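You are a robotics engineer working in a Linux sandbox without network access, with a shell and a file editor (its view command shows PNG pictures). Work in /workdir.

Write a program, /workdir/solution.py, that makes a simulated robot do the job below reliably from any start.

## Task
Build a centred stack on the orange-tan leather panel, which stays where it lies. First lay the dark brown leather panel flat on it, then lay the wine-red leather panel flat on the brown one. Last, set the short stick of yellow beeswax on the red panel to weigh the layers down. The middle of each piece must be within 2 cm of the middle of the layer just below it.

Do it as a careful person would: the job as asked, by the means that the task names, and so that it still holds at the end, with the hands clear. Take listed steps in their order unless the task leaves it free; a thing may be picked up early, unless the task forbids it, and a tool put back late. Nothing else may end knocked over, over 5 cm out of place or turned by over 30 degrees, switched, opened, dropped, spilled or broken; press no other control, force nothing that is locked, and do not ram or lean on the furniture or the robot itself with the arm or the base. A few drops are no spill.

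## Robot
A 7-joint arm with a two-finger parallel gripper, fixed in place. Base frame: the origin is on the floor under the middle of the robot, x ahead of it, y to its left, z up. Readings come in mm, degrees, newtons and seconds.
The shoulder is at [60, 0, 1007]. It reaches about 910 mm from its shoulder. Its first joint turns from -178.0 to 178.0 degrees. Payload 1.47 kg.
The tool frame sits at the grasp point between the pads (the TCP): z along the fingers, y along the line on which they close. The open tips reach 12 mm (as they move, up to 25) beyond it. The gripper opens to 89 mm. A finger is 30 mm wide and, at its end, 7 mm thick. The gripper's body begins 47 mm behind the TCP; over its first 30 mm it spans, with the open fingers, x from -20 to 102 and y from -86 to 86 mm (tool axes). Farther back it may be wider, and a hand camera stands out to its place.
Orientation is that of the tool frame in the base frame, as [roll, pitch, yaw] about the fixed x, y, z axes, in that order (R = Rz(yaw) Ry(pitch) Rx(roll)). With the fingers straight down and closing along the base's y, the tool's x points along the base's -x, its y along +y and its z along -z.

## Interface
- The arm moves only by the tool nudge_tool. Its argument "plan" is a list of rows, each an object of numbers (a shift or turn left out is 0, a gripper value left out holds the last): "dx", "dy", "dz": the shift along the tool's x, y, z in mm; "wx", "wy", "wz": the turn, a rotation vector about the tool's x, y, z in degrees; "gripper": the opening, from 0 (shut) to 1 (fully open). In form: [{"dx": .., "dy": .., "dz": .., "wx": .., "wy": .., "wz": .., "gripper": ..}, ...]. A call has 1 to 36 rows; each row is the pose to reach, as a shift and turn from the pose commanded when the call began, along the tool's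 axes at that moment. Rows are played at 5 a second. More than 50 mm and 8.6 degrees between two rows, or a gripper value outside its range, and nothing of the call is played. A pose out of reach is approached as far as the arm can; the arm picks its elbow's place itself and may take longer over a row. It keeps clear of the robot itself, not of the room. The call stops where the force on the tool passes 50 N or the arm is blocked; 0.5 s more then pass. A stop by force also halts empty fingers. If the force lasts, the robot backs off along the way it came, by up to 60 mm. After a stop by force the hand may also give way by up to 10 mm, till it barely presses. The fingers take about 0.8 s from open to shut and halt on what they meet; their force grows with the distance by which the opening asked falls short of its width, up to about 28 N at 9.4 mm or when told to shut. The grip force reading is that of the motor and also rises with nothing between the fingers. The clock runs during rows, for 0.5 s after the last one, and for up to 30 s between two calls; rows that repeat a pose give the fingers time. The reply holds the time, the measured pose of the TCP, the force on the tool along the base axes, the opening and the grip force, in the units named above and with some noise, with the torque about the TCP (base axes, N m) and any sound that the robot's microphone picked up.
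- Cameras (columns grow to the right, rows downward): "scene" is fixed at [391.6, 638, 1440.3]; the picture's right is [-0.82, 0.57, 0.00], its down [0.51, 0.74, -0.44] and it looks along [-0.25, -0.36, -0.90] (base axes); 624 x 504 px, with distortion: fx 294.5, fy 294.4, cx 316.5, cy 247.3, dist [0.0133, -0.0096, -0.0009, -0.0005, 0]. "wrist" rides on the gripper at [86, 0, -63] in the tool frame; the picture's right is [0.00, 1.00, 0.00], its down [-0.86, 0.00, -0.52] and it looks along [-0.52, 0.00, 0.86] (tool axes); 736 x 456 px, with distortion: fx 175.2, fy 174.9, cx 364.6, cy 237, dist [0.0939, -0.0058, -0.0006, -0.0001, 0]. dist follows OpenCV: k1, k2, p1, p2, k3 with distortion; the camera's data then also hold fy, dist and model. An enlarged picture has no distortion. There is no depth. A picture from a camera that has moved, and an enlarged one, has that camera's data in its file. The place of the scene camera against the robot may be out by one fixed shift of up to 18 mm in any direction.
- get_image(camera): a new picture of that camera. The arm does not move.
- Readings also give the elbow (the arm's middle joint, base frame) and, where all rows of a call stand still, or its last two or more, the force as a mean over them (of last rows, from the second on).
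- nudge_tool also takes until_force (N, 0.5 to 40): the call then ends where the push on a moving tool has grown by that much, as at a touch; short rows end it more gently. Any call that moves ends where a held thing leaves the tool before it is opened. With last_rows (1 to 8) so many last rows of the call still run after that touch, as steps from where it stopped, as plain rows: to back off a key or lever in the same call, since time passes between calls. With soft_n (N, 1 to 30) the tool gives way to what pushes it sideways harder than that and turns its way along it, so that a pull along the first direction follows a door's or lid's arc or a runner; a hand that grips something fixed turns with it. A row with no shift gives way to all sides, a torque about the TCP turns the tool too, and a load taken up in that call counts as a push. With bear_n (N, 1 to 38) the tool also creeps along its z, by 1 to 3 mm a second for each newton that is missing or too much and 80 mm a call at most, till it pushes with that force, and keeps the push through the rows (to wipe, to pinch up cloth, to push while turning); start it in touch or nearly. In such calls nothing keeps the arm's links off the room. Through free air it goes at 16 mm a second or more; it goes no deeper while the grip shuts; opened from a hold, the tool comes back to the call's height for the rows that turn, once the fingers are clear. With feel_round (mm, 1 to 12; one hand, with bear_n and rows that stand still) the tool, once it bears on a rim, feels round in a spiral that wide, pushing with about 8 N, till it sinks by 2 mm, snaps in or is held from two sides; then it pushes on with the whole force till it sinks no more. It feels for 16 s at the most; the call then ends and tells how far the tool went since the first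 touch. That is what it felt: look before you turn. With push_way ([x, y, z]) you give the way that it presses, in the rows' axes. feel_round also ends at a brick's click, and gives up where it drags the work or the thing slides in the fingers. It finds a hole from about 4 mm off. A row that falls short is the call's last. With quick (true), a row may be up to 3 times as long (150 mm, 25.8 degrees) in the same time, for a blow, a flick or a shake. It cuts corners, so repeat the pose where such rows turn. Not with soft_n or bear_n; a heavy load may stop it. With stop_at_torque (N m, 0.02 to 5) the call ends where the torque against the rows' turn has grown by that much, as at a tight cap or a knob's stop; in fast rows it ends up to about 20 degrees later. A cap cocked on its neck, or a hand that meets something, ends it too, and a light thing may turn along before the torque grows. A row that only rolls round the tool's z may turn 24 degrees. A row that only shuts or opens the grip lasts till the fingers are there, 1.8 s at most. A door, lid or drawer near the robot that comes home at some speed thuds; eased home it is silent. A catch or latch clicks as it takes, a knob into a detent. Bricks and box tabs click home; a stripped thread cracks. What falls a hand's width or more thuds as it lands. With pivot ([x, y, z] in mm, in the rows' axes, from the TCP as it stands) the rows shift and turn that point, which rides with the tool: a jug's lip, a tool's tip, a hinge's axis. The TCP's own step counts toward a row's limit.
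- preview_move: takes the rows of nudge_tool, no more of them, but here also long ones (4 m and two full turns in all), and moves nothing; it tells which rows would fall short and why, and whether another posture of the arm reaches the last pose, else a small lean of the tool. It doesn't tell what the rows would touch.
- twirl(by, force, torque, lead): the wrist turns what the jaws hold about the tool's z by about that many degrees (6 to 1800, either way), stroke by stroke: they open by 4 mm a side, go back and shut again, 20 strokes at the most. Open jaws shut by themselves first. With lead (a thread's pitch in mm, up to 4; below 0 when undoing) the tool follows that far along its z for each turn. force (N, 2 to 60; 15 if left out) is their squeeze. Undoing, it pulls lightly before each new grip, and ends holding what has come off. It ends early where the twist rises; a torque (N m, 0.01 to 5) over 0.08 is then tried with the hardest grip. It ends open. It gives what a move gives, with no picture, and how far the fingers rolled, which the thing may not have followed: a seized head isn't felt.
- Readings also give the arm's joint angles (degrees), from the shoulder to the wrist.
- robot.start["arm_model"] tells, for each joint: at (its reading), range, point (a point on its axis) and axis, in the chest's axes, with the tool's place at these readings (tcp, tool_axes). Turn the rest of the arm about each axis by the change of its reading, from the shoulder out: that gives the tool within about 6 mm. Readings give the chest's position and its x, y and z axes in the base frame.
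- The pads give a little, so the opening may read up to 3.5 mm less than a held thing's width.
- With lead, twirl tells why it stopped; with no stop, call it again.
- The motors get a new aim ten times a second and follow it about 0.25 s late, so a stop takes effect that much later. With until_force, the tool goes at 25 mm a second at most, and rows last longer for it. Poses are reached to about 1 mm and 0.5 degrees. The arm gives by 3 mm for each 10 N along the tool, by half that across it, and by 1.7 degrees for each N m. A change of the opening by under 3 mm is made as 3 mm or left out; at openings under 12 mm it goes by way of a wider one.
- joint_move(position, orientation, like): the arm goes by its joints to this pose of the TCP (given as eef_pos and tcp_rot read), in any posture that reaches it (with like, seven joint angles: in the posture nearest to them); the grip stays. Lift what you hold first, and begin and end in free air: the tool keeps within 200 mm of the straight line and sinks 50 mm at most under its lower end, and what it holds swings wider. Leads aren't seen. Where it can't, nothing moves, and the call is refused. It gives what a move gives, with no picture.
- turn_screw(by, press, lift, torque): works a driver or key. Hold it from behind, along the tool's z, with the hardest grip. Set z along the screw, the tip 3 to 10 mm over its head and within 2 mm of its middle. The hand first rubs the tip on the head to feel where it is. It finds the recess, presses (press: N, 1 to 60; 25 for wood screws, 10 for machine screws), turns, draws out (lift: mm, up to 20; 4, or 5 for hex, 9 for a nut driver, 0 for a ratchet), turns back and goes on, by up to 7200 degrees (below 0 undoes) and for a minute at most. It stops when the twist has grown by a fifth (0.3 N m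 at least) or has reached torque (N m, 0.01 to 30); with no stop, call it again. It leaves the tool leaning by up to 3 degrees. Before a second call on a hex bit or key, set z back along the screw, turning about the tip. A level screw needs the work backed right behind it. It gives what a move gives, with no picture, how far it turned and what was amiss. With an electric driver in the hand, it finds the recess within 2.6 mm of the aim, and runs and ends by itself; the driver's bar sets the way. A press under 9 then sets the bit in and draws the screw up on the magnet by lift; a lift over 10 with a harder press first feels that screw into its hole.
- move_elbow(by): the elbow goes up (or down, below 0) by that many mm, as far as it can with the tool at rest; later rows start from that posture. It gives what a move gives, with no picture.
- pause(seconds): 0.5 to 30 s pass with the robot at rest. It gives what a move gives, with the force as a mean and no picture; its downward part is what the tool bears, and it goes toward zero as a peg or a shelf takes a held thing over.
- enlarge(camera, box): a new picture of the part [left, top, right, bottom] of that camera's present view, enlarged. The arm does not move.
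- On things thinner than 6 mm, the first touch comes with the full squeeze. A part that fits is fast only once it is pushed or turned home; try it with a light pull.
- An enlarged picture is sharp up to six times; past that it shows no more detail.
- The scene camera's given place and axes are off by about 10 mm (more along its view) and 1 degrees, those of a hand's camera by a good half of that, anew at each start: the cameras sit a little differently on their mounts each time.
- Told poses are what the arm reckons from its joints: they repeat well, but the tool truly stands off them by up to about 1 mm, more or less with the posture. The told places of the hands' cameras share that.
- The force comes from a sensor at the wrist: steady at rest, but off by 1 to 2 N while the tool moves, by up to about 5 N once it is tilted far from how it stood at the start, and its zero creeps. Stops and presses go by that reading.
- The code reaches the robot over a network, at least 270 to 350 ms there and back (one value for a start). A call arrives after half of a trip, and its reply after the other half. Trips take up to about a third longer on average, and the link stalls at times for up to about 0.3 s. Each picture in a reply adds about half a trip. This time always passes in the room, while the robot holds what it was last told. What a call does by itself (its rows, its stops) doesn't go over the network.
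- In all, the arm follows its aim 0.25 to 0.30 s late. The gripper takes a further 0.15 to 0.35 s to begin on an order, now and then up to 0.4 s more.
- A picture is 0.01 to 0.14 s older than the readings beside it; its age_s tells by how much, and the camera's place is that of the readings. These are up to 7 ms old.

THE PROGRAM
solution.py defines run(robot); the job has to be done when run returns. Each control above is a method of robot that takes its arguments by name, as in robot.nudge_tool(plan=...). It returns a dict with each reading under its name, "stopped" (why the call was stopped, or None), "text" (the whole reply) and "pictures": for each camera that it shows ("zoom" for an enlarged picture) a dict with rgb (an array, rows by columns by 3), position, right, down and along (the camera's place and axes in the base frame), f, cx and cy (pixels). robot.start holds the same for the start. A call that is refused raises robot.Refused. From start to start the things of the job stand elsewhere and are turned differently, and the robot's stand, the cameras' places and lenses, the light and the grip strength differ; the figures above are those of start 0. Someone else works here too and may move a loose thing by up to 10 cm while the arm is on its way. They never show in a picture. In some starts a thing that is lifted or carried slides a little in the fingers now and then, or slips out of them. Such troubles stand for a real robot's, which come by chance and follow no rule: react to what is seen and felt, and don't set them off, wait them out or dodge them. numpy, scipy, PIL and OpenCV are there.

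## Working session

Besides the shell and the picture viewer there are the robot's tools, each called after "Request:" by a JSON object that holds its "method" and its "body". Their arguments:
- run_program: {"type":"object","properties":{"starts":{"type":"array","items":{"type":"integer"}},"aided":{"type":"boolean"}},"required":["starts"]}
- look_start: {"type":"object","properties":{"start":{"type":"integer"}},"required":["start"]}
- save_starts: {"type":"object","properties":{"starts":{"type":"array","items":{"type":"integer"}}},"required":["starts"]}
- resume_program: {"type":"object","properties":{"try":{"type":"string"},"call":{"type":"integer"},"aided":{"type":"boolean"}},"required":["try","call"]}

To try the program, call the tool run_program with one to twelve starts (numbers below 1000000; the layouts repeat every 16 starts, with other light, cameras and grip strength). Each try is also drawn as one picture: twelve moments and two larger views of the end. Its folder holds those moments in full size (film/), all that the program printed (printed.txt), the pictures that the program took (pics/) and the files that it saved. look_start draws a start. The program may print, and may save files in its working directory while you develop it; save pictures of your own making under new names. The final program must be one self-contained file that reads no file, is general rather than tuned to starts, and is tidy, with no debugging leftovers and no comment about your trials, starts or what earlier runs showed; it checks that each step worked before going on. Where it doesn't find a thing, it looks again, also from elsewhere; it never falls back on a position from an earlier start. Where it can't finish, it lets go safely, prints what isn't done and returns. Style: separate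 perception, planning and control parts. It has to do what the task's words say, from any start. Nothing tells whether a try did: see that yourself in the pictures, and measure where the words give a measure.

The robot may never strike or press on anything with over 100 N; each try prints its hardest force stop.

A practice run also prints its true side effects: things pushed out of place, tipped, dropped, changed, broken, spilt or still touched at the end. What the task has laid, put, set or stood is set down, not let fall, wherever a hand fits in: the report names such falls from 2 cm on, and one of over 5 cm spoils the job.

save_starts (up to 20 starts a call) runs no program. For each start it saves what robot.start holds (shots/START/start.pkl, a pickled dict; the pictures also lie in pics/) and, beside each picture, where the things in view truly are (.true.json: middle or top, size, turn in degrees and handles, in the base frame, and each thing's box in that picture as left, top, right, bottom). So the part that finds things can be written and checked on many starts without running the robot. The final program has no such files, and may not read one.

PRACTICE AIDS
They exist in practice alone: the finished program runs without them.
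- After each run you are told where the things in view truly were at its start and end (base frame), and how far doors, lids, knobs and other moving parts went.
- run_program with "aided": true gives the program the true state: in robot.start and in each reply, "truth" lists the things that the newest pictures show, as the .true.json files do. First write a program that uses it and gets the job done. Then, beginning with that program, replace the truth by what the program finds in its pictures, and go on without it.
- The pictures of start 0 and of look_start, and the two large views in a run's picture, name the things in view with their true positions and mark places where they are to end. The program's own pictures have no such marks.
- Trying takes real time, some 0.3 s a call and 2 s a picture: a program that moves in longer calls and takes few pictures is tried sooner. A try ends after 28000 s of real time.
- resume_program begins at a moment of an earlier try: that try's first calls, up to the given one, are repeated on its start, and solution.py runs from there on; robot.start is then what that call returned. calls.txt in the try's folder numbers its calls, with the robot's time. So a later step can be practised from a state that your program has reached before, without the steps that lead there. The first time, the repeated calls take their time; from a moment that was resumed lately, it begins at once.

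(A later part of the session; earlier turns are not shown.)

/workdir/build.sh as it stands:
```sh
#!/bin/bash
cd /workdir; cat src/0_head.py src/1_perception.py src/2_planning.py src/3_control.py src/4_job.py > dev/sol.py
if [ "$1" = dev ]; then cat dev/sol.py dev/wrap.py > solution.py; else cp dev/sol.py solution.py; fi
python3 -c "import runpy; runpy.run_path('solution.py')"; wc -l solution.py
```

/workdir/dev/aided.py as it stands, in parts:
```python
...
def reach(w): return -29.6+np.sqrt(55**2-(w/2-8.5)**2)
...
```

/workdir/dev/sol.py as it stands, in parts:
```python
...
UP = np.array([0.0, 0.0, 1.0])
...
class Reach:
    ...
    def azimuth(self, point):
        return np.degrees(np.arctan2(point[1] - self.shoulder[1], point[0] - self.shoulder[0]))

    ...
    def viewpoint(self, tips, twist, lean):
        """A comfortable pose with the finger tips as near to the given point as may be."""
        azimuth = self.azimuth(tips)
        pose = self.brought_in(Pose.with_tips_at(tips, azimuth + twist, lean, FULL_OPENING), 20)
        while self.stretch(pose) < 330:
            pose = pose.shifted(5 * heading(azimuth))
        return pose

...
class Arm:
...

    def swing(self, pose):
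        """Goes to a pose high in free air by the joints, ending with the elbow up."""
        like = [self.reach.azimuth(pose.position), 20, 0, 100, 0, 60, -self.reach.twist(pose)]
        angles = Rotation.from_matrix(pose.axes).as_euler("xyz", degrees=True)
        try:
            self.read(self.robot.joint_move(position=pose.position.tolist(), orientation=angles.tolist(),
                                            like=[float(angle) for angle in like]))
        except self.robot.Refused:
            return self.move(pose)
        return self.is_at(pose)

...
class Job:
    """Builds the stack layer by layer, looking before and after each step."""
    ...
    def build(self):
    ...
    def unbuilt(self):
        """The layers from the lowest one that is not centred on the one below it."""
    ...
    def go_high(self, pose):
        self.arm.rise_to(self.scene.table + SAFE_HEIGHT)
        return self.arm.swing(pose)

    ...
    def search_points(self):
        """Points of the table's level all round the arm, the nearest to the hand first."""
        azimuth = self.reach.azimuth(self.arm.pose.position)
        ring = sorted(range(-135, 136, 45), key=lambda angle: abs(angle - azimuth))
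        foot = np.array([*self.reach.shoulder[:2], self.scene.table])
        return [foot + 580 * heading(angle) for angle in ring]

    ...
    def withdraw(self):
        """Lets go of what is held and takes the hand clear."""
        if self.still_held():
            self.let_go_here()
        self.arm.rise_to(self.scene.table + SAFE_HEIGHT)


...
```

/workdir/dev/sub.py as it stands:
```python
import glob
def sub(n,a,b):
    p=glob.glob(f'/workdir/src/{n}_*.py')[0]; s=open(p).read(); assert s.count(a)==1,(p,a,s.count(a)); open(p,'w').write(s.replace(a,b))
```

```bash
cd /workdir && cat src/4_job.py
```

```text
# ======================================================================================
# The job
# ======================================================================================

class Job:
    """Builds the stack layer by layer, looking before and after each step."""
    CENTRED = 11.0           # a layer that is farther off than this is laid again,
    CENTRED_COVERED = 15.0   # or than this, once others lie on it
    MOST_MOVES = 20

    def __init__(self, robot):
        self.arm = Arm(robot)
        self.reach = self.arm.reach
        self.scene = Scene()
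        self.first_views = [View(robot.start["pictures"]["scene"]),
                            View(robot.start["pictures"]["wrist"], self.arm.pose, self.arm.opening)]
        self.centre = None
        self.held = None   # kind and grip
        self.map_is_stale = False
        self.failed_grips = {kind: [] for kind in LAYERS}

    def build(self):
        self.survey()
        for _ in range(self.MOST_MOVES):
            if not self.unbuilt():
                return
            if self.map_is_stale:
                self.map_table(self.look_round(self.centre))
            self.next_move()
        if self.unbuilt():
            raise Stuck("too many tries")

    def unbuilt(self):
        """The layers from the lowest one that is not centred on the one below it."""
        pieces = self.scene.pieces
        for level, (below, kind) in enumerate(zip(LAYERS, LAYERS[1:]), 1):
            if kind not in pieces or below not in pieces or pieces[kind] not in self.scene.laid_after(below):
                return LAYERS[level:]
            limit = self.CENTRED_COVERED if self.scene.lying_on(kind) else self.CENTRED
            if gap(pieces[kind].base, pieces[below].base) > limit:
                return LAYERS[level:]
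        return ()

    def next_move(self):
        """Lays the next layer, or first clears away what lies on it or on the layer below."""
        kind = self.unbuilt()[0]
        below = LAYERS[LAYERS.index(kind) - 1]
        on_top = self.scene.lying_on(kind) + self.scene.lying_on(below)
        in_the_way = [piece for piece in self.scene.others(kind) if piece in on_top]
        if in_the_way:
            self.transfer(in_the_way[-1].kind, None)
        else:
            self.transfer(kind, below)

    # ---- looking

    def look(self):
        return self.arm.look(self.scene.mount)

    def go_high(self, pose):
        self.arm.rise_to(self.scene.table + SAFE_HEIGHT)
        return self.arm.swing(pose)

    def look_from(self, pose):
        self.go_high(pose)
        return self.look()

    def look_round(self, centre):
        return [self.look_from(pose) for pose in self.reach.views_round(centre)]

    def spot(self, views, kind):
        """Strong sightings of a kind anywhere on the table within the arm's reach."""
        shoulder = self.reach.shoulder
        found = [find(view, kind, self.scene.table, shoulder, 870.0) for view in views]
        return [s for s in found if s is not None and s.strong and 250 < gap(s.piece.base, shoulder) < 870]

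    def spot_all(self, views):
        found = {kind: most_seen(self.spot(views, kind)) for kind in LAYERS}
        return {kind: sighting.piece for kind, sighting in found.items() if sighting is not None}

    def search_points(self):
        """Points of the table's level all round the arm, the nearest to the hand first."""
        azimuth = self.reach.azimuth(self.arm.pose.position)
        ring = sorted(range(-135, 136, 45), key=lambda angle: abs(angle - azimuth))
        foot = np.array([*self.reach.shoulder[:2], self.scene.table])
        return [foot + 580 * heading(angle) for angle in ring]

    def survey(self):
        """Finds the pieces, feels for the table, calibrates the hand camera and maps the clutter."""
        views = list(self.first_views)
        pieces = self.spot_all(views)
        hints = [middle_of(pieces.values())] if pieces else []
        for point in hints + self.search_points():
            if len(pieces) == len(LAYERS):
                break
            views.append(self.look_from(self.reach.viewpoint(point + UP * 200, 0, 12)))
            pieces = {**pieces, **self.spot_all(views[-1:])}
        if not pieces:
            raise Stuck("none of the pieces is to be seen")
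        self.centre = middle_of(pieces.values())
        self.scene.pieces = pieces
        views = self.look_round(self.centre)
        self.fit_to(views)
        self.feel_for_table()
        self.fit_to(views)
        for kind in LAYERS:
            if kind not in self.scene.pieces:
                self.scene.pieces[kind] = Piece(kind, self.centre, 0.0)
                self.search(kind)
                self.map_is_stale = True

    def fit_to(self, views):
        panels = [s for kind in LAYERS if kind.flat for s in self.spot(views, kind)]
        if len(panels) < 4:
            raise Stuck("too few views of the panels to calibrate the hand camera")
        self.scene.mount, misfit = calibrate(panels)
        if misfit > 1.5:
            raise Stuck("the views of the panels don't agree")
        for view in views:
            view.set_mount(self.scene.mount)
        pieces = {**self.scene.pieces, **self.spot_all(views)}
        self.scene.pieces = {kind: pieces[kind].at_height(self.scene.table) for kind in LAYERS if kind in pieces}
        self.map_table(views)

    def map_table(self, views):
        self.scene.clutter = Clutter(views, self.scene.pieces.values(), self.centre, self.scene.table)
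        self.map_is_stale = False

    def feel_for_table(self):
        arm, scene = self.arm, self.scene
        for _ in range(3):
            pose = touch_pose(scene, self.reach, self.centre)
            if pose is None:
                break
            self.reach_down_to(pose)
            self.refresh(self.look())
            if not collides(scene, hand_at(pose, FEELING_OPENING), None) and arm.touch_down(pose.shifted(-UP * 40)):
                scene.table = self.centre[2] = arm.tips[2]
                arm.rise_to(scene.table + SAFE_HEIGHT)
                return
        raise Stuck("the table could not be felt")

    def reach_down_to(self, pose):
        """Brings the nearly shut fingers to just over a pose."""
        self.go_high(self.reach.brought_in(pose.shifted(UP * SAFE_HEIGHT), 10))
        self.arm.move(pose.shifted(UP * 65), FEELING_OPENING)
        self.arm.lower_gently(pose.shifted(UP * 10))

    def search(self, kind):
        """Looks for a piece from more and more places until it is clearly seen."""
        scene = self.scene
        last = scene.pieces[kind].at_height(scene.table).base
        poses = [self.reach.viewpoint(last + UP * 150, twist, 10) for twist in (0, 60, -60)]
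        poses += self.reach.views_round(last)
        poses += [self.reach.viewpoint(point + UP * 200, 0, 12) for point in self.search_points()]
        for tried, pose in enumerate(poses, 1):
            view = self.look_from(pose)
            sighting = scene.track(view, kind, radius=450.0)
            if sighting is not None and (sighting.strong or (tried > 3 and sighting.pinned and sighting.score > 0.3)):
                scene.note(sighting.piece)
                return
        raise Stuck(f"the {kind.name} is nowhere to be seen")

    def refresh(self, view, held=None):
        """Notes what the view clearly shows of the pieces that have moved, and of the clutter."""
        scene = self.scene
        for kind in reversed(list(scene.pieces)):
            sighting = scene.track(view, kind, held)
            if sighting is not None and sighting.strong and gap(sighting.piece.base, scene.pieces[kind].base) > 6:
                scene.note(sighting.piece)
        shown = list(scene.pieces.values()) + ([] if held is None else [held])
        under_hand = np.array([*self.arm.tips[:2], scene.table])
        self.map_is_stale |= scene.clutter.is_outdated(view, shown, under_hand)

    def inspect(self, kind):
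        """Measures where a piece has come to lie, and where the layers under it are."""
        scene = self.scene
        self.arm.rise_to(scene.table + SAFE_HEIGHT)
        view = self.look()
        sighting = scene.track(view, kind)
        if sighting is not None and sighting.strong:
            scene.note(sighting.piece)
        else:
            self.search(kind)
            view = self.look()
        for lower in reversed([other for other in scene.pieces if other != kind and scene.lying_on(other)]):
            sighting = scene.track(view, lower)
            if sighting is not None and sighting.pinned:
                scene.note(sighting.piece)
            elif scene.has_moved(view, lower):
                self.search(lower)
        self.refresh(view)

    # ---- handling

    def goal_for(self, kind, below):
        """Where a piece is to lie: centred on the layer below or, with none, on a free spot."""
        if below is not None:
            layer = self.scene.pieces[below]
            return Piece(kind, layer.at_height(layer.top).base, layer.yaw)
        goal = free_place(self.scene, self.reach, self.scene.pieces.get(kind) or self.in_hand())
        if goal is None:
            raise Stuck(f"there is no free spot for the {kind.name}")
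        return goal

    def in_hand(self):
        kind, grip = self.held
        return grip.piece_at(self.arm.pose, kind)

    def transfer(self, kind, below):
        grip = self.approach(kind, below)
        if grip is None or not self.pick(kind, grip):
            return
        if not self.deliver(below) and self.still_held():
            self.deliver(None)
        if self.held is not None:
            self.let_go_here()
        self.inspect(kind)

    def approach(self, kind, below):
        """Brings the open hand over the piece as it lies now; gives the grip, or None."""
        scene, failed = self.scene, self.failed_grips[kind]
        for _ in range(4):
            piece = scene.pieces[kind]
            grip = best_grip(scene, self.reach, piece, self.goal_for(kind, below), failed)
            if grip is None or len(failed) >= (2 if kind.flat else 4):
                self.slide_clear(kind)
                return None
            pose = grip.pose(piece.at_height(scene.table), grip.opening)
            self.go_high(self.reach.brought_in(pose.shifted(UP * SAFE_HEIGHT), 10))
            points = hand_at(pose, grip.opening)
            height = max(65.0, np.max(scene.height(points, 20, ()) - points[:, 2]) + 15)
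            self.arm.move(self.reach.brought_in(pose.shifted(UP * height)), grip.opening)
            view = self.look()
            self.refresh(view)
            sighting = scene.track(view, kind)
            if sighting is not None and sighting.strong:
                scene.note(sighting.piece)
            elif scene.has_moved(view, kind, by=10.0):
                self.search(kind)
            now = scene.pieces[kind]
            if gap(now.base, piece.base) < 5 and abs(wrap(now.yaw - piece.yaw, 180)) < 5:
                scene.note(replace(now, yaw=piece.yaw + wrap(now.yaw - piece.yaw, 180)))
                return grip
        return None

    def pick(self, kind, grip):
        """Lowers the fingers to both sides of the piece and shuts them; tells whether it is held."""
        arm, scene = self.arm, self.scene
        piece = scene.pieces[kind]
        pose = grip.pose(piece, grip.opening)
        ready = pose.shifted(UP * (piece.top + 8 - pose.tips(grip.opening)[2]))
        arm.move(self.reach.brought_in(ready.shifted(UP * (arm.pose.position[2] - ready.position[2]))))
        arrived = arm.lower_gently(ready)
        if scene.has_moved(self.look(), kind, by=4.0 if kind.flat else 7.0):
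            arm.rise_to(scene.table + SAFE_HEIGHT)
            self.search(kind)
            if gap(scene.pieces[kind].base, piece.base) > 4:
                return False
            arrived = False
        if arrived and self.grasp(piece, grip, pose):
            self.held = (kind, grip.shut())
            del scene.pieces[kind]
            self.failed_grips[kind].clear()
            return True
        self.failed_grips[kind].append((pose.tips(grip.opening), pose.yaw))
        arm.rise_to(scene.table + SAFE_HEIGHT)
        return False

    def grasp(self, piece, grip, pose):
        """A panel on the table is pinched with the tips on the table, other pieces just over their support."""
        arm = self.arm
        if piece.kind.flat:
            on_table = piece.base[2] + min(grip.steps) < self.scene.table + 1
            arm.touch_down(pose.shifted(UP * (-4.0 if on_table else 1.0)))
            deep_enough = arm.tips[2] < pose.tips(grip.opening)[2] + 2.2
        else:
            arm.lower_gently(pose)
            deep_enough = arm.tips[2] < piece.top - 6
        if deep_enough and not arm.pinch(grip.span):
            arm.set_opening(grip.opening)
            return False
        return deep_enough

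    def still_held(self):
        """Whether the piece is between the pads; one that has slipped out is noted under the hand."""
        if self.held is not None and not self.arm.holds(self.held[1].span):
            self.scene.lay(self.in_hand())
            self.held = None
        return self.held is not None

    def follow_slide(self, view):
        """Measures where the piece sits between the pads, as it may have slid."""
        (kind, grip), expected = self.held, self.in_hand()
        sighting = find(view, kind, expected.base[2], expected.base, 90.0, (), expected)
        if sighting is not None and sighting.pinned and sighting.score > 0.4:
            slide, yaw = sighting.piece.base - expected.base, self.arm.pose.yaw
            if abs(slide @ heading(yaw + 90)) < 5 and abs(wrap(sighting.piece.yaw - expected.yaw, 180)) < 8:
                self.held = (kind, replace(grip, ahead=grip.ahead - slide @ heading(yaw)))

    def carry_to(self, pose, lowest):
        """Carries the piece to above a pose; tells whether it arrived there, still held."""
        arm, scene, (kind, grip) = self.arm, self.scene, self.held
        lowest = max(lowest, 75.0) if self.map_is_stale else lowest
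        route = carry_route(scene, self.reach, grip, kind, arm.pose, pose, lowest)
        poses = arm.line_to(route[0], 15.0) + route[1:]
        if not (arm.can_follow(poses) and arm.follow(poses)) and self.still_held():
            high = UP * (scene.table + SAFE_HEIGHT - route[-1].tips(grip.span)[2])
            arm.rise_to(scene.table + SAFE_HEIGHT)
            if self.still_held() and arm.swing(self.reach.brought_in(route[-1].shifted(high), 10)):
                arm.move(route[-1], step=20.0)
        return self.still_held() and arm.is_at(route[-1])

    def setting(self, goal):
        """The hand's pose that sets the held piece at the goal, or None."""
        grip = self.held[1]
        _, piece = best_setting(self.scene, self.reach, grip, self.arm.pose, goal)
        return None if piece is None else grip.pose(piece, grip.span)

    def sight_target(self, below):
        """Takes the held piece aside, so that the layer below shows past it, and measures that layer."""
        scene, (kind, grip) = self.scene, self.held
        for choice, height in ((0, 30), (1, 30), (2, 30), (0, 90), (1, 90)):
            pose = self.setting(self.goal_for(kind, below))
            if pose is None or not self.carry_to(sighting_stops(scene, self.reach, grip, kind, pose)[choice], height):
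                return False
            view = self.look()
            self.follow_slide(view)
            self.refresh(view, self.in_hand())
            sighting = scene.track(view, below, self.in_hand())
            if sighting is not None and sighting.pinned and sighting.score > 0.25:
                scene.note(sighting.piece)
                return True
        return False

    def deliver(self, below):
        """Carries the held piece to its goal and sets it down; tells whether that was done."""
        arm, scene, kind = self.arm, self.scene, self.held[0]
        for _ in range(3):
            goal = self.goal_for(kind, below)
            pose = self.setting(goal)
            if pose is None or not self.carry_to(pose, 30.0):
                return False
            pose = self.hover(goal, below)
            if pose is not None:
                arm.touch_down(pose.shifted(UP * (scene.table - goal.base[2] - 8)))
                on_goal = below is None or -2.5 < arm.tips[2] - goal.base[2] < 44
                if self.still_held() and on_goal:
                    self.release()
                    return True
            if not self.still_held():
                return False
            if below is not None and not (self.sight_target(below) and self.unbuilt()[0] == kind):
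                return False
        return False

    def hover(self, goal, below):
        """Lowers the piece to just over its goal; gives the pose to set it, or None if things changed."""
        for _ in range(3):
            pose = self.setting(goal)
            if pose is None or abs(wrap(pose.yaw - self.arm.pose.yaw)) > 15:
                return None
            self.arm.lower_gently(pose.shifted(UP * 10))
            if not self.still_held():
                return None
            view = self.look()
            self.follow_slide(view)
            if below is not None and self.scene.has_moved(view, below, self.in_hand(), by=8.0):
                return None
            if gap(self.in_hand().base, goal.base) < 3:
                break
        return self.arm.pose.shifted(UP * (goal.base[2] - self.in_hand().base[2]))

    def release(self):
        self.scene.lay(self.in_hand())
        self.arm.set_opening(self.held[1].span + 9)
        self.held = None

    def let_go_here(self):
        """Sets the held piece down on whatever is under it."""
        arm = self.arm
        floor = arm.pose.shifted(UP * (self.scene.table - self.in_hand().base[2]))
        arm.lower_gently(floor.shifted(UP * 10))
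        arm.touch_down(floor.shifted(-UP * 8))
        self.release()

    def slide_clear(self, kind):
        """Slides a piece that can't be gripped where it lies to a free spot, with the finger tips on its top."""
        arm, scene = self.arm, self.scene
        piece = scene.pieces[kind]
        there = free_place(scene, self.reach, piece, sliding=True)
        pose = sliding_pose(scene, self.reach, piece)
        if there is None or pose is None:
            raise Stuck(f"the {kind.name} can't be gripped where it lies")
        self.reach_down_to(pose)
        if not scene.has_moved(self.look(), kind, by=15.0) and arm.touch_down(pose.shifted(-UP * 3)):
            arm.move(arm.pose.shifted((there.base - piece.base) * [1, 1, 0]), step=5.0, bear_n=4)
            scene.note(there)
        self.failed_grips[kind].clear()
        self.inspect(kind)

    def withdraw(self):
        """Lets go of what is held and takes the hand clear."""
        if self.still_held():
            self.let_go_here()
        self.arm.rise_to(self.scene.table + SAFE_HEIGHT)


def middle_of(pieces):
    """The middle of the box round the pieces."""
    bases = np.array([piece.base for piece in pieces])
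    return (bases.min(axis=0) + bases.max(axis=0)) / 2


def run(robot):
    job = Job(robot)
    for step in (job.build, job.withdraw):
        try:
            step()
        except (Stuck, robot.Refused) as reason:
            print(f"Stopped: {reason}.")
    unbuilt = job.unbuilt()
    if unbuilt:
        print("Not done: laying the " + ", the ".join(kind.name for kind in unbuilt) + ".")
        return
    pieces = job.scene.pieces
    for below, kind in zip(LAYERS, LAYERS[1:]):
        print(f"The {kind.name} lies {gap(pieces[kind].base, pieces[below].base):.0f} mm "
              f"off the middle of the {below.name}.")
```

```bash
cd /workdir && cat src/2_planning.py; ls runs | tail; grep -n -i "refused\|note" runs/026_start1201/log.txt | head -30
```

```text
# ======================================================================================
# Planning
# ======================================================================================

SAFE_HEIGHT = 125.0       # of the finger tips over the table, for free travel
FEELING_OPENING = 20.0    # of the fingers when they feel for the table or slide a piece
LEANS = (0, 8, 12, 16, 20, 24, 28, 32, 36, 40)   # a pad that is only just aslant pinches a thin edge badly


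class Reach:
    """Where the arm can take the hand, judged by the distance from its shoulder to its wrist."""

    def __init__(self, start):
        model = start["arm_model"]
        shoulder, elbow, wrist = (np.array(model["point"][joint], float) for joint in (1, 3, 4))
        self.shoulder = np.array(start["chest position"], float) + shoulder
        self.limit = np.linalg.norm(elbow - shoulder) + np.linalg.norm(wrist - elbow) - 5
        hand = np.array(model["tcp"], float) - wrist
        self.hand_length = abs(hand @ model["axis"][6])
        self.wrist_offset = np.sqrt(hand @ hand - self.hand_length ** 2)

    def azimuth(self, point):
        return np.degrees(np.arctan2(point[1] - self.shoulder[1], point[0] - self.shoulder[0]))

    def twist(self, pose):
        """How far the hand is turned from having its camera on the far side of the arm."""
        return wrap(pose.yaw - self.azimuth(pose.position))

    def stretch(self, pose):
        along = pose.axes[:, 2]
        root = pose.position - self.hand_length * along - self.shoulder
        return np.hypot(np.linalg.norm(root - (root @ along) * along) - self.wrist_offset, root @ along)

    def strain(self, pose):
        """A cost for postures near the arm's limits; infinite beyond them."""
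        stretch, twist = self.stretch(pose), abs(self.twist(pose))
        if not 220 < stretch < self.limit or twist > 130:
            return np.inf
        return (twist / 110) ** 4 + max(0.0, stretch - self.limit + 15) / 12 + max(0.0, 300 - stretch) / 30

    def brought_in(self, pose, spare=0.0):
        """The pose, shifted towards the shoulder as far as the arm needs."""
        inward = -heading(self.azimuth(pose.position))
        for _ in range(300):
            if self.stretch(pose) <= self.limit - spare:
                break
            pose = pose.shifted(inward)
        return pose

    def viewpoint(self, tips, twist, lean):
        """A comfortable pose with the finger tips as near to the given point as may be."""
        azimuth = self.azimuth(tips)
        pose = self.brought_in(Pose.with_tips_at(tips, azimuth + twist, lean, FULL_OPENING), 20)
        while self.stretch(pose) < 330:
            pose = pose.shifted(5 * heading(azimuth))
        return pose

    def views_round(self, centre):
        """Poses from which the hand camera sees a point of the table from six sides."""
        azimuth = self.azimuth(centre)
        return [self.viewpoint(centre + offset * heading(azimuth + twist) + UP * 180, twist, lean)
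                for twist, offset, lean in ((0, 40, 5), (70, 40, 5), (70, -200, 28),
                                            (0, -200, 28), (-70, -200, 28), (-70, 40, 5))]

    def line(self, start, end, step=40.0, start_twist=None):
        """Poses along the straight way, turning the way round that the last joint allows."""
        twist = self.twist(start) if start_twist is None else start_twist
        turn = self.twist(end) - twist + wrap(self.azimuth(end.position) - self.azimuth(start.position))
        angles = np.array([start.yaw, start.lean, start.bank])
        shift, turns = end.position - start.position, np.array([turn, end.lean - start.lean, end.bank - start.bank])
        count = int(max(1, np.ceil(np.linalg.norm(shift) / step), np.ceil(np.linalg.norm(turns) / 7)))
        return [Pose(start.position + shift * share, *(angles + turns * share))
                for share in np.arange(1, count + 1) / count]


@dataclass(frozen=True)
class Grip:
    """How a piece is taken. The hand keeps its lean till it lets go, so the piece stays level."""
    turn: float      # the hand's yaw less the piece's
    span: float      # the piece's size between the pads
    ahead: float     # of the finger tips from the piece's middle, along the hand's yaw
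    aside: float     # the same to the hand's left, for a tight gap on one side
    rise: float      # of the finger tips over the piece's underside
    opening: float
    lean: float
    steps: tuple = (0.0, 0.0)   # further rise of the left and the right tip, where a layer is under that edge

    def pose(self, piece, opening):
        yaw, (left, right) = piece.yaw + self.turn, self.steps
        tips = (piece.base + self.ahead * heading(yaw) + self.aside * heading(yaw + 90)
                + (self.rise + (left + right) / 2) * UP)
        return Pose.with_tips_at(tips, yaw, self.lean, opening, np.degrees((left - right) / (opening + 9)))

    def shut(self):
        """The grip once the pads have centred the piece and lifted it."""
        return replace(self, aside=0.0, steps=(0.0, 0.0))

    def piece_at(self, pose, kind):
        """Where the piece is while the hand holds it at the pose."""
        return Piece(kind, pose.tips(self.span) - self.ahead * heading(pose.yaw) - self.rise * UP,
                     pose.yaw - self.turn)


@functools.lru_cache(maxsize=None)
def hand_points(opening):
    """Points, in the tool frame, on those faces of the hand that can meet things from above."""
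    inner, end = opening / 2, tip_reach(opening)
    profile = ((inner, end, 15), (inner + 4.5, end, 15), (inner + 9, end, 15), (inner + 14, end - 8, 9),
               (inner + 18, end - 44, 15), (inner + 33, end - 60, 8), (inner + 44, end - 75, 8))
    points = [(x, side * y, z) for y, z, half in profile for side in (-1, 1) for x in np.linspace(-half, half, 7)]
    points += itertools.product((-20, 0, 20), (-50, -25, 0, 25, 50), (-47,))
    points += itertools.product((70, 86, 102), (-16, 0, 16), (-47,))
    return np.array(points, float)


def hand_at(pose, opening):
    return pose.position + hand_points(opening) @ pose.axes.T


def crowding(scene, points, kind, weights=((0, 8.0), (2, 3.0), (4, 1.0), (8, 0.4))):
    """A cost for points that lie in or near anything but the given piece."""
    cost = 0.0
    for margin, weight in weights:
        hits = scene.height(points, margin, (kind,)) > points[:, 2] + 0.5
        cost += weight * (hits.any() + 2 * hits.mean())
    return cost


def collides(scene, points, kind):
    """Whether any of the points lies in another piece or in a tall tool."""
    return bool(np.any(scene.height(points, 0, (kind,), low_clutter=False) > points[:, 2] + 0.5))


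def grips_for(kind, ahead, lean):
    """The ways to take a piece at a given spot and lean, each with a cost for its tightness."""
    if kind.flat:
        for turn, (play, aside) in itertools.product(
                (0, 180), ((5, 0), (4, 0), (3, 0), (4.5, 1.5), (4.5, -1.5))):
            yield 0.35 * (5 - play + abs(aside)) ** 2, Grip(turn, kind.width, ahead, aside, 0.0,
                                                            kind.width + 2 * play, lean)
    else:
        for turn, play, rise in itertools.product((0, 90, 180, 270), (11, 8, 5), (4.0, 11.0)):
            span = kind.length if turn % 180 else kind.width
            yield ((11 - play) / 4 + (turn % 180) / 90 + (rise - 4) / 3,
                   Grip(turn, span, ahead, 0.0, rise, span + 2 * play, lean))


def stepped(grip, piece, layers):
    """The grip on a panel that lies aslant on other layers, with each tip kept above these."""
    yaw, steps = piece.yaw + grip.turn, []
    for side in (1, -1):
        edge = (piece.base + (grip.ahead + np.linspace(-17, 17, 5))[:, None] * heading(yaw)
                + side * (grip.span / 2 - 1) * heading(yaw + 90))
        tops = [layer.top + 0.6 for layer in layers if np.any(layer.outside_by(edge) < 1)]
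        steps.append(max(tops, default=piece.base[2]) - piece.base[2])
    return replace(grip, steps=tuple(steps))


def best_setting(scene, reach, grip, start, goal):
    """The cheapest way to set a piece, held at start, with its middle at the goal: cost and piece."""
    best = (np.inf, None)
    held = grip.shut()
    for turn in sorted(range(-180, 180, 10), key=lambda t: abs(wrap(t, 180))):
        skew = abs(wrap(turn, 180))
        cost = (4 * (skew > 0) + skew / 8) if goal.kind.flat else skew / 90
        piece = replace(goal, yaw=goal.yaw + turn)
        pose = held.pose(piece, grip.span)
        if cost < best[0]:
            cost += reach.strain(pose) + abs(reach.twist(pose) - reach.twist(start)) / 150
        if cost < best[0]:
            points = np.vstack([hand_at(pose, grip.span + 8), piece.grid(8.0, -2.0)])
            cost += crowding(scene, points, goal.kind, ((0, 20.0), (4, 1.0)))
        if cost < best[0]:
            best = (cost, piece)
    return best


def best_grip(scene, reach, piece, goal, failed=()):
    """The cheapest grip that both takes the piece and sets it at the goal, or None."""
    kind, best = piece.kind, (np.inf, None)
    spots = range(-40, 41, 10) if kind.flat else (0,)
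    props = [layer for layer in scene.lying_under(kind) if kind.flat and layer.top > piece.base[2] + 1]
    for base_cost, ahead, lean in sorted(((abs(a) / 25) ** 2 + abs(a) / 40 + lean / 7, a, lean)
                                         for a in spots for lean in LEANS):
        settings = {}
        for cost, grip in grips_for(kind, ahead, lean):
            grip = stepped(grip, piece, props) if props else grip
            pose = grip.pose(piece, grip.opening)
            cost += base_cost + reach.strain(pose) + max(grip.steps) / 3 + min(grip.steps)
            cost += 5 * sum(gap(pose.tips(grip.opening), tips) < 25 and abs(wrap(pose.yaw - yaw, 180)) < 20
                            for tips, yaw in failed)
            if cost < best[0]:
                points = hand_at(pose, grip.opening)
                cost += np.inf if collides(scene, points, kind) else crowding(scene, points, kind)
            if cost < best[0]:
                if grip.turn not in settings:
                    settings[grip.turn] = best_setting(scene, reach, grip, pose, goal)[0]
                cost += settings[grip.turn]
            if cost < best[0]:
                best = (cost, grip)
    return best[1]


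def carry_route(scene, reach, grip, kind, start, end, lowest):
    """Poses that lift the piece at start and carry it, low and over bare cloth, to above end."""
    def level(pose):
        return pose.shifted(UP * (scene.table + grip.rise - pose.tips(grip.span)[2]))

    start, end = level(start), level(end)
    sag = 12.0 if kind.flat else 25.0   # how far the piece may come to hang lower as it slides in the fingers
    shift = end.position - start.position
    sideways = heading(np.degrees(np.arctan2(shift[1], shift[0])) + 90)
    straight = reach.line(start, end, 10.0)
    best = (np.inf, None)
    for detour in (0, 50, -50, 100, -100, 160, -160):
        via = straight[(len(straight) - 1) // 2].shifted(detour * sideways)
        legs = reach.line(start, via, 25.0) + reach.line(via, end, 25.0) if detour else reach.line(start, end, 25.0)
        poses = [reach.brought_in(pose) for pose in [start] + legs]
        pieces = [grip.piece_at(pose, kind) for pose in poses]
        points = np.vstack([hand_at(pose, grip.span) for pose in poses]
                           + [piece.grid(12.0, up=-sag) for piece in pieces])
        height = max(lowest, np.max(scene.height(points, 14, (kind,)) - points[:, 2]) + 14)
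        middles = np.array([piece.base for piece in pieces])
        under = scene.height(middles, 40, (kind,)) - scene.table
        toll = 1 + np.minimum(under, 30) / 4 + 30 * ~scene.clutter.well_on_table(middles)
        cost = height + np.linalg.norm(np.diff(middles, axis=0), axis=1) @ toll[1:] / 25
        if cost < best[0]:
            best = (cost, [reach.brought_in(pose.shifted(UP * height)) for pose in poses])
    return best[1]


def sighting_stops(scene, reach, grip, kind, setting):
    """Poses near the setting from which the layer below shows past the held piece, the safest first."""
    def risk(stop):
        piece = grip.piece_at(stop, kind)
        under = np.mean(scene.height(piece.grid(12.0), 10, (kind,)) - scene.table)
        return (under + 50 * ~scene.clutter.well_on_table(piece.base) + gap(stop.position, setting.position) / 50
                + max(0.0, reach.stretch(stop) - reach.limit))

    return sorted((setting.shifted(ahead * heading(setting.yaw) + aside * heading(setting.yaw + 90))
                   for ahead, aside in ((0, 95), (0, -95), (-50, 95), (-50, -95), (-140, 0))), key=risk)


def free_place(scene, reach, piece, sliding=False):
    """The piece at the nearest bare spot that leaves room for the fingers, or None.

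    With sliding, the straight way there has to be free as well.
    """
    def covered(points, margin):
        return np.mean(scene.height(points, margin, (piece.kind,)) > scene.table + 1)

    piece = piece.at_height(scene.table)
    along, across = np.meshgrid(np.linspace(-15, 15, 5), np.linspace(-1, 1, 15) * (piece.kind.width / 2 + 14))
    outline, fingers = piece.grid(6.0), piece.points(along.ravel(), across.ravel())
    at_first = covered(outline, 0)
    farthest = max(720.0, gap(piece.base, reach.shoulder) + 15)
    for room, distance, direction in itertools.product((2,) if sliding else (30, 2), range(15, 300, 15),
                                                       range(0, 360, 15)):
        shift = distance * heading(direction)
        if (350 < gap(piece.base + shift, reach.shoulder) < farthest
                and covered(outline + shift, room) == 0 and covered(fingers + shift, 10) == 0):
            way = np.arange(5, distance, 5)[:, None] * heading(direction)
            if not sliding or all(covered(outline + step, 0) <= at_first for step in way):
                return replace(piece, base=piece.base + shift)
    return None


def sliding_pose(scene, reach, piece):
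    """A pose with the nearly shut fingers on the middle of the piece's top, or None."""
    top = piece.at_height(piece.top).base
    for lean, twist in itertools.product(range(0, 46, 5), (0, 45, -45, 90, -90)):
        pose = Pose.with_tips_at(top, reach.azimuth(top) + twist, lean, FEELING_OPENING)
        if reach.strain(pose) < 0.6 and not collides(scene, hand_at(pose, FEELING_OPENING) - UP * 2, piece.kind):
            return pose
    return None


def touch_pose(scene, reach, centre):
    """A pose with the nearly shut fingers on the plainest bare cloth near the centre."""
    points = level_grid(centre, 240.0, 8.0, scene.table).reshape(-1, 3)
    cost = np.linalg.norm(points - centre, axis=1) / 100 + 100 * scene.clutter.unevenness[scene.clutter.cells(points)]
    cost += sum(3 * (scene.height(points, margin, ()) > scene.table) for margin in (14, 20, 26, 32))
    for point in points[np.argsort(cost)]:
        pose = Pose.with_tips_at(point, reach.azimuth(point), 0, FEELING_OPENING)
        if reach.strain(pose.shifted(UP * SAFE_HEIGHT)) + reach.strain(pose) < 0.5:
            hand = hand_at(pose, FEELING_OPENING)
            if np.all(scene.height(hand, 10, ()) < hand[:, 2] + 0.5):
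                return pose
    return None


022_start119
022_start125
023_start114
023_start116
023_start120
023_start121
023_start127
024_start1201
025_start1201
026_start1201
5:  REFUSED joint_move it found no way there; nothing moved
11:  REFUSED joint_move it found no way there; nothing moved
12:  NOTE nudge_tool , approached as far as the arm can: row 16 (row 16: the arm would meet the robot's body; short by 22.0 mm and 3.0 degrees)
15:  REFUSED joint_move it found no way there; nothing moved
16:  NOTE nudge_tool , approached as far as the arm can: row 1 (row 1: the arm would meet the robot's body; short by 39.0 mm and 0.0 degrees)
19:  REFUSED joint_move it found no way there; nothing moved
20:  NOTE nudge_tool , approached as far as the arm can: row 1 (row 1: the arm would meet the robot's body; short by 38.0 mm and 2.0 degrees)
23:  REFUSED joint_move it found no way there; nothing moved
24:  NOTE nudge_tool , approached as far as the arm can: row 1 (row 1: the arm would meet the robot's body; short by 37.0 mm and 7.0 degrees)
27:  REFUSED joint_move it found no way there; nothing moved
28:  NOTE nudge_tool , approached as far as the arm can: row 1 (row 1: the arm would meet the robot's body; short by 29.0 mm and 7.0 degrees)
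31:  REFUSED joint_move it found no way there; nothing moved
32:  NOTE nudge_tool , approached as far as the arm can: row 1 (row 1: the arm would meet the robot's body; short by 29.0 mm and 7.0 degrees)
```

```bash
cd /workdir && python3 - <<'EOF'
import sys
sys.path.insert(0,'dev')
from sub import sub
sub(2, '''    def line(self, start, end, step=40.0, start_twist=None):''', '''    def way_round(self, start, end):
        """Stops on the way round the robot's front to a pose that lies too far round for one swing."""
        turn = self.azimuth(start.position) - self.azimuth(end.position)
        turns = np.linspace(turn, 0.0, int(abs(turn) / 70) + 2)[1:-1]
        arm = end.position - self.shoulder
        return [replace(end, position=self.shoulder + Rotation.from_rotvec(UP * by, degrees=True).apply(arm),
                        yaw=end.yaw + by) for by in turns]

    def line(self, start, end, step=40.0, start_twist=None):''')
sub(3, '''    def swing(self, pose):
        """Goes to a pose high in free air by the joints, ending with the elbow up."""
        like =''', '''    def swing(self, pose):
        """Goes to a pose high in free air, round the robot's front; tells whether it got there."""
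        return all(self.turn_joints_to(stop) for stop in self.reach.way_round(self.pose, pose) + [pose])

    def turn_joints_to(self, pose):
        """Goes to a pose by the joints, ending with the elbow up, or else along the straight line."""
        like =''')
EOF
cat dev/wrap.py | head -80
cat > dev/force3.py <<'EOF'


def _run_ring(robot):
    job = Job(robot)
    points = job.search_points()
    for point in points + [points[0], points[-1], points[2]]:
        pose = job.reach.viewpoint(point + UP * 200, 0, 12)
        ok = job.go_high(pose)
        print(round(job.reach.azimuth(point)), ok, np.round(job.arm.tips), np.round(job.arm.joints), job.arm.stopped)
    job.build()
    job.withdraw()
    print("unbuilt", job.unbuilt())

run = _run_ring
EOF
./build.sh dev; cat dev/sol.py dev/force3.py dev/wrap.py > solution.py
```

```text
# ---- dev logging
import pickle as _pk, sys as _sys, time as _time, traceback as _tb
_run=run
def _short(x):
    if isinstance(x,Piece): return f"{x.kind.name[:3]}({x.base[0]:.1f},{x.base[1]:.1f},{x.base[2]:.1f},{x.yaw:.0f})"
    if isinstance(x,Kind): return x.name[:3]
    if isinstance(x,Pose): return f"P({x.position[0]:.0f},{x.position[1]:.0f},{x.position[2]:.0f},{x.yaw:.0f},{x.lean:.0f})"
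    if isinstance(x,Grip): return f"G(t{x.turn} s{x.span} a{x.ahead:.1f} b{x.aside} o{x.opening} l{x.lean}"+(f" st{x.steps[0]:.0f},{x.steps[1]:.0f})" if any(x.steps) else ")")
    if isinstance(x,View): return 'view'
    if isinstance(x,(list,tuple)): return '['+','.join(map(_short,x[:4]))+']'
    if isinstance(x,float): return f"{x:.1f}"
    return str(x)
def run(robot):
    log=open('log.txt','w'); views=[]; st={'d':0,'t':0,'job':None}
    def P(*a): print('  '*st['d']+' '.join(map(str,a)),file=log,flush=True)
    def trace(cls,names):
        for n in names:
            def mk(f,n):
                def g(self,*a,**k):
                    if cls is Job: st['job']=self
                    P('>',n,*map(_short,a)); st['d']+=1
                    try: r=f(self,*a,**k)
                    finally: st['d']-=1
                    if r is not None or cls is Job:
                        j=st['job']; P('<',n,_short(r),f"t={st['t']} tips={np.round(j.arm.tips,1).tolist()} w={j.arm.opening}", *( [_short(p) for p in j.scene.pieces.values()]+[j.map_is_stale] if n in('survey','inspect','search','approach','sight_target') else []), _short(j.held[1]) if j.held and n in('sight_target','hover') else '')
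                    return r
                return g
            setattr(cls,n,mk(getattr(cls,n),n))
    trace(Job,['survey','feel_for_table','search','inspect','approach','pick','grasp','sight_target','deliver','hover','carry_to','let_go_here','slide_clear','map_table'])
    trace(Arm,['touch_down'])
    class R:
        Refused=robot.Refused; start=robot.start
        def __getattr__(s,n):
            def f(**k):
                try: r=getattr(robot,n)(**k)
                except robot.Refused as e: P('REFUSED',n,e); raise
                st['t']=r.get('t',st['t'])
                if n=='preview_move' and r.get('would fall short'): P('PREVIEW',r['text'][:200])
                if 'out of reach' in r['text'] or (r.get('stopped') and 'as much as was asked' not in r['stopped']): P('NOTE',n,(r.get('stopped') or r['text'].split('out of reach')[1])[:160],r.get('joint angles'))
                if 'sound' in r['text'] or 'thud' in r['text']: P('SOUND',[l for l in r['text'].split('\n') if 'sound' in l or 'thud' in l])
                if n=='get_image' and k['camera']=='wrist':
                    j=st['job']; tr=r.get('truth') or []
                    views.append(dict(pic=r['pictures']['wrist'],pose=(j.arm.pose.position,j.arm.pose.yaw,j.arm.pose.lean),w=j.arm.opening,truth=tr,mount=j.scene.mount,t=st['t']))
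                    P('look',len(views)-1,'q',[round(q) for q in j.arm.joints],*[(t['name'][0],*map(int,t['centre']),int(t['yaw']))+((t['tilt'],) if t['tilt'] else ()) for t in tr if 'panel' in t['name'] and t['yaw'] not in(-137,178) or 'wax' in t['name']])
                return r
            return f
    try: _run(R())
    finally:
        j=st['job']; _pk.dump((views,j.scene.clutter and j.scene.clutter.heights),open('views.pkl','wb'))
1487 solution.py
```

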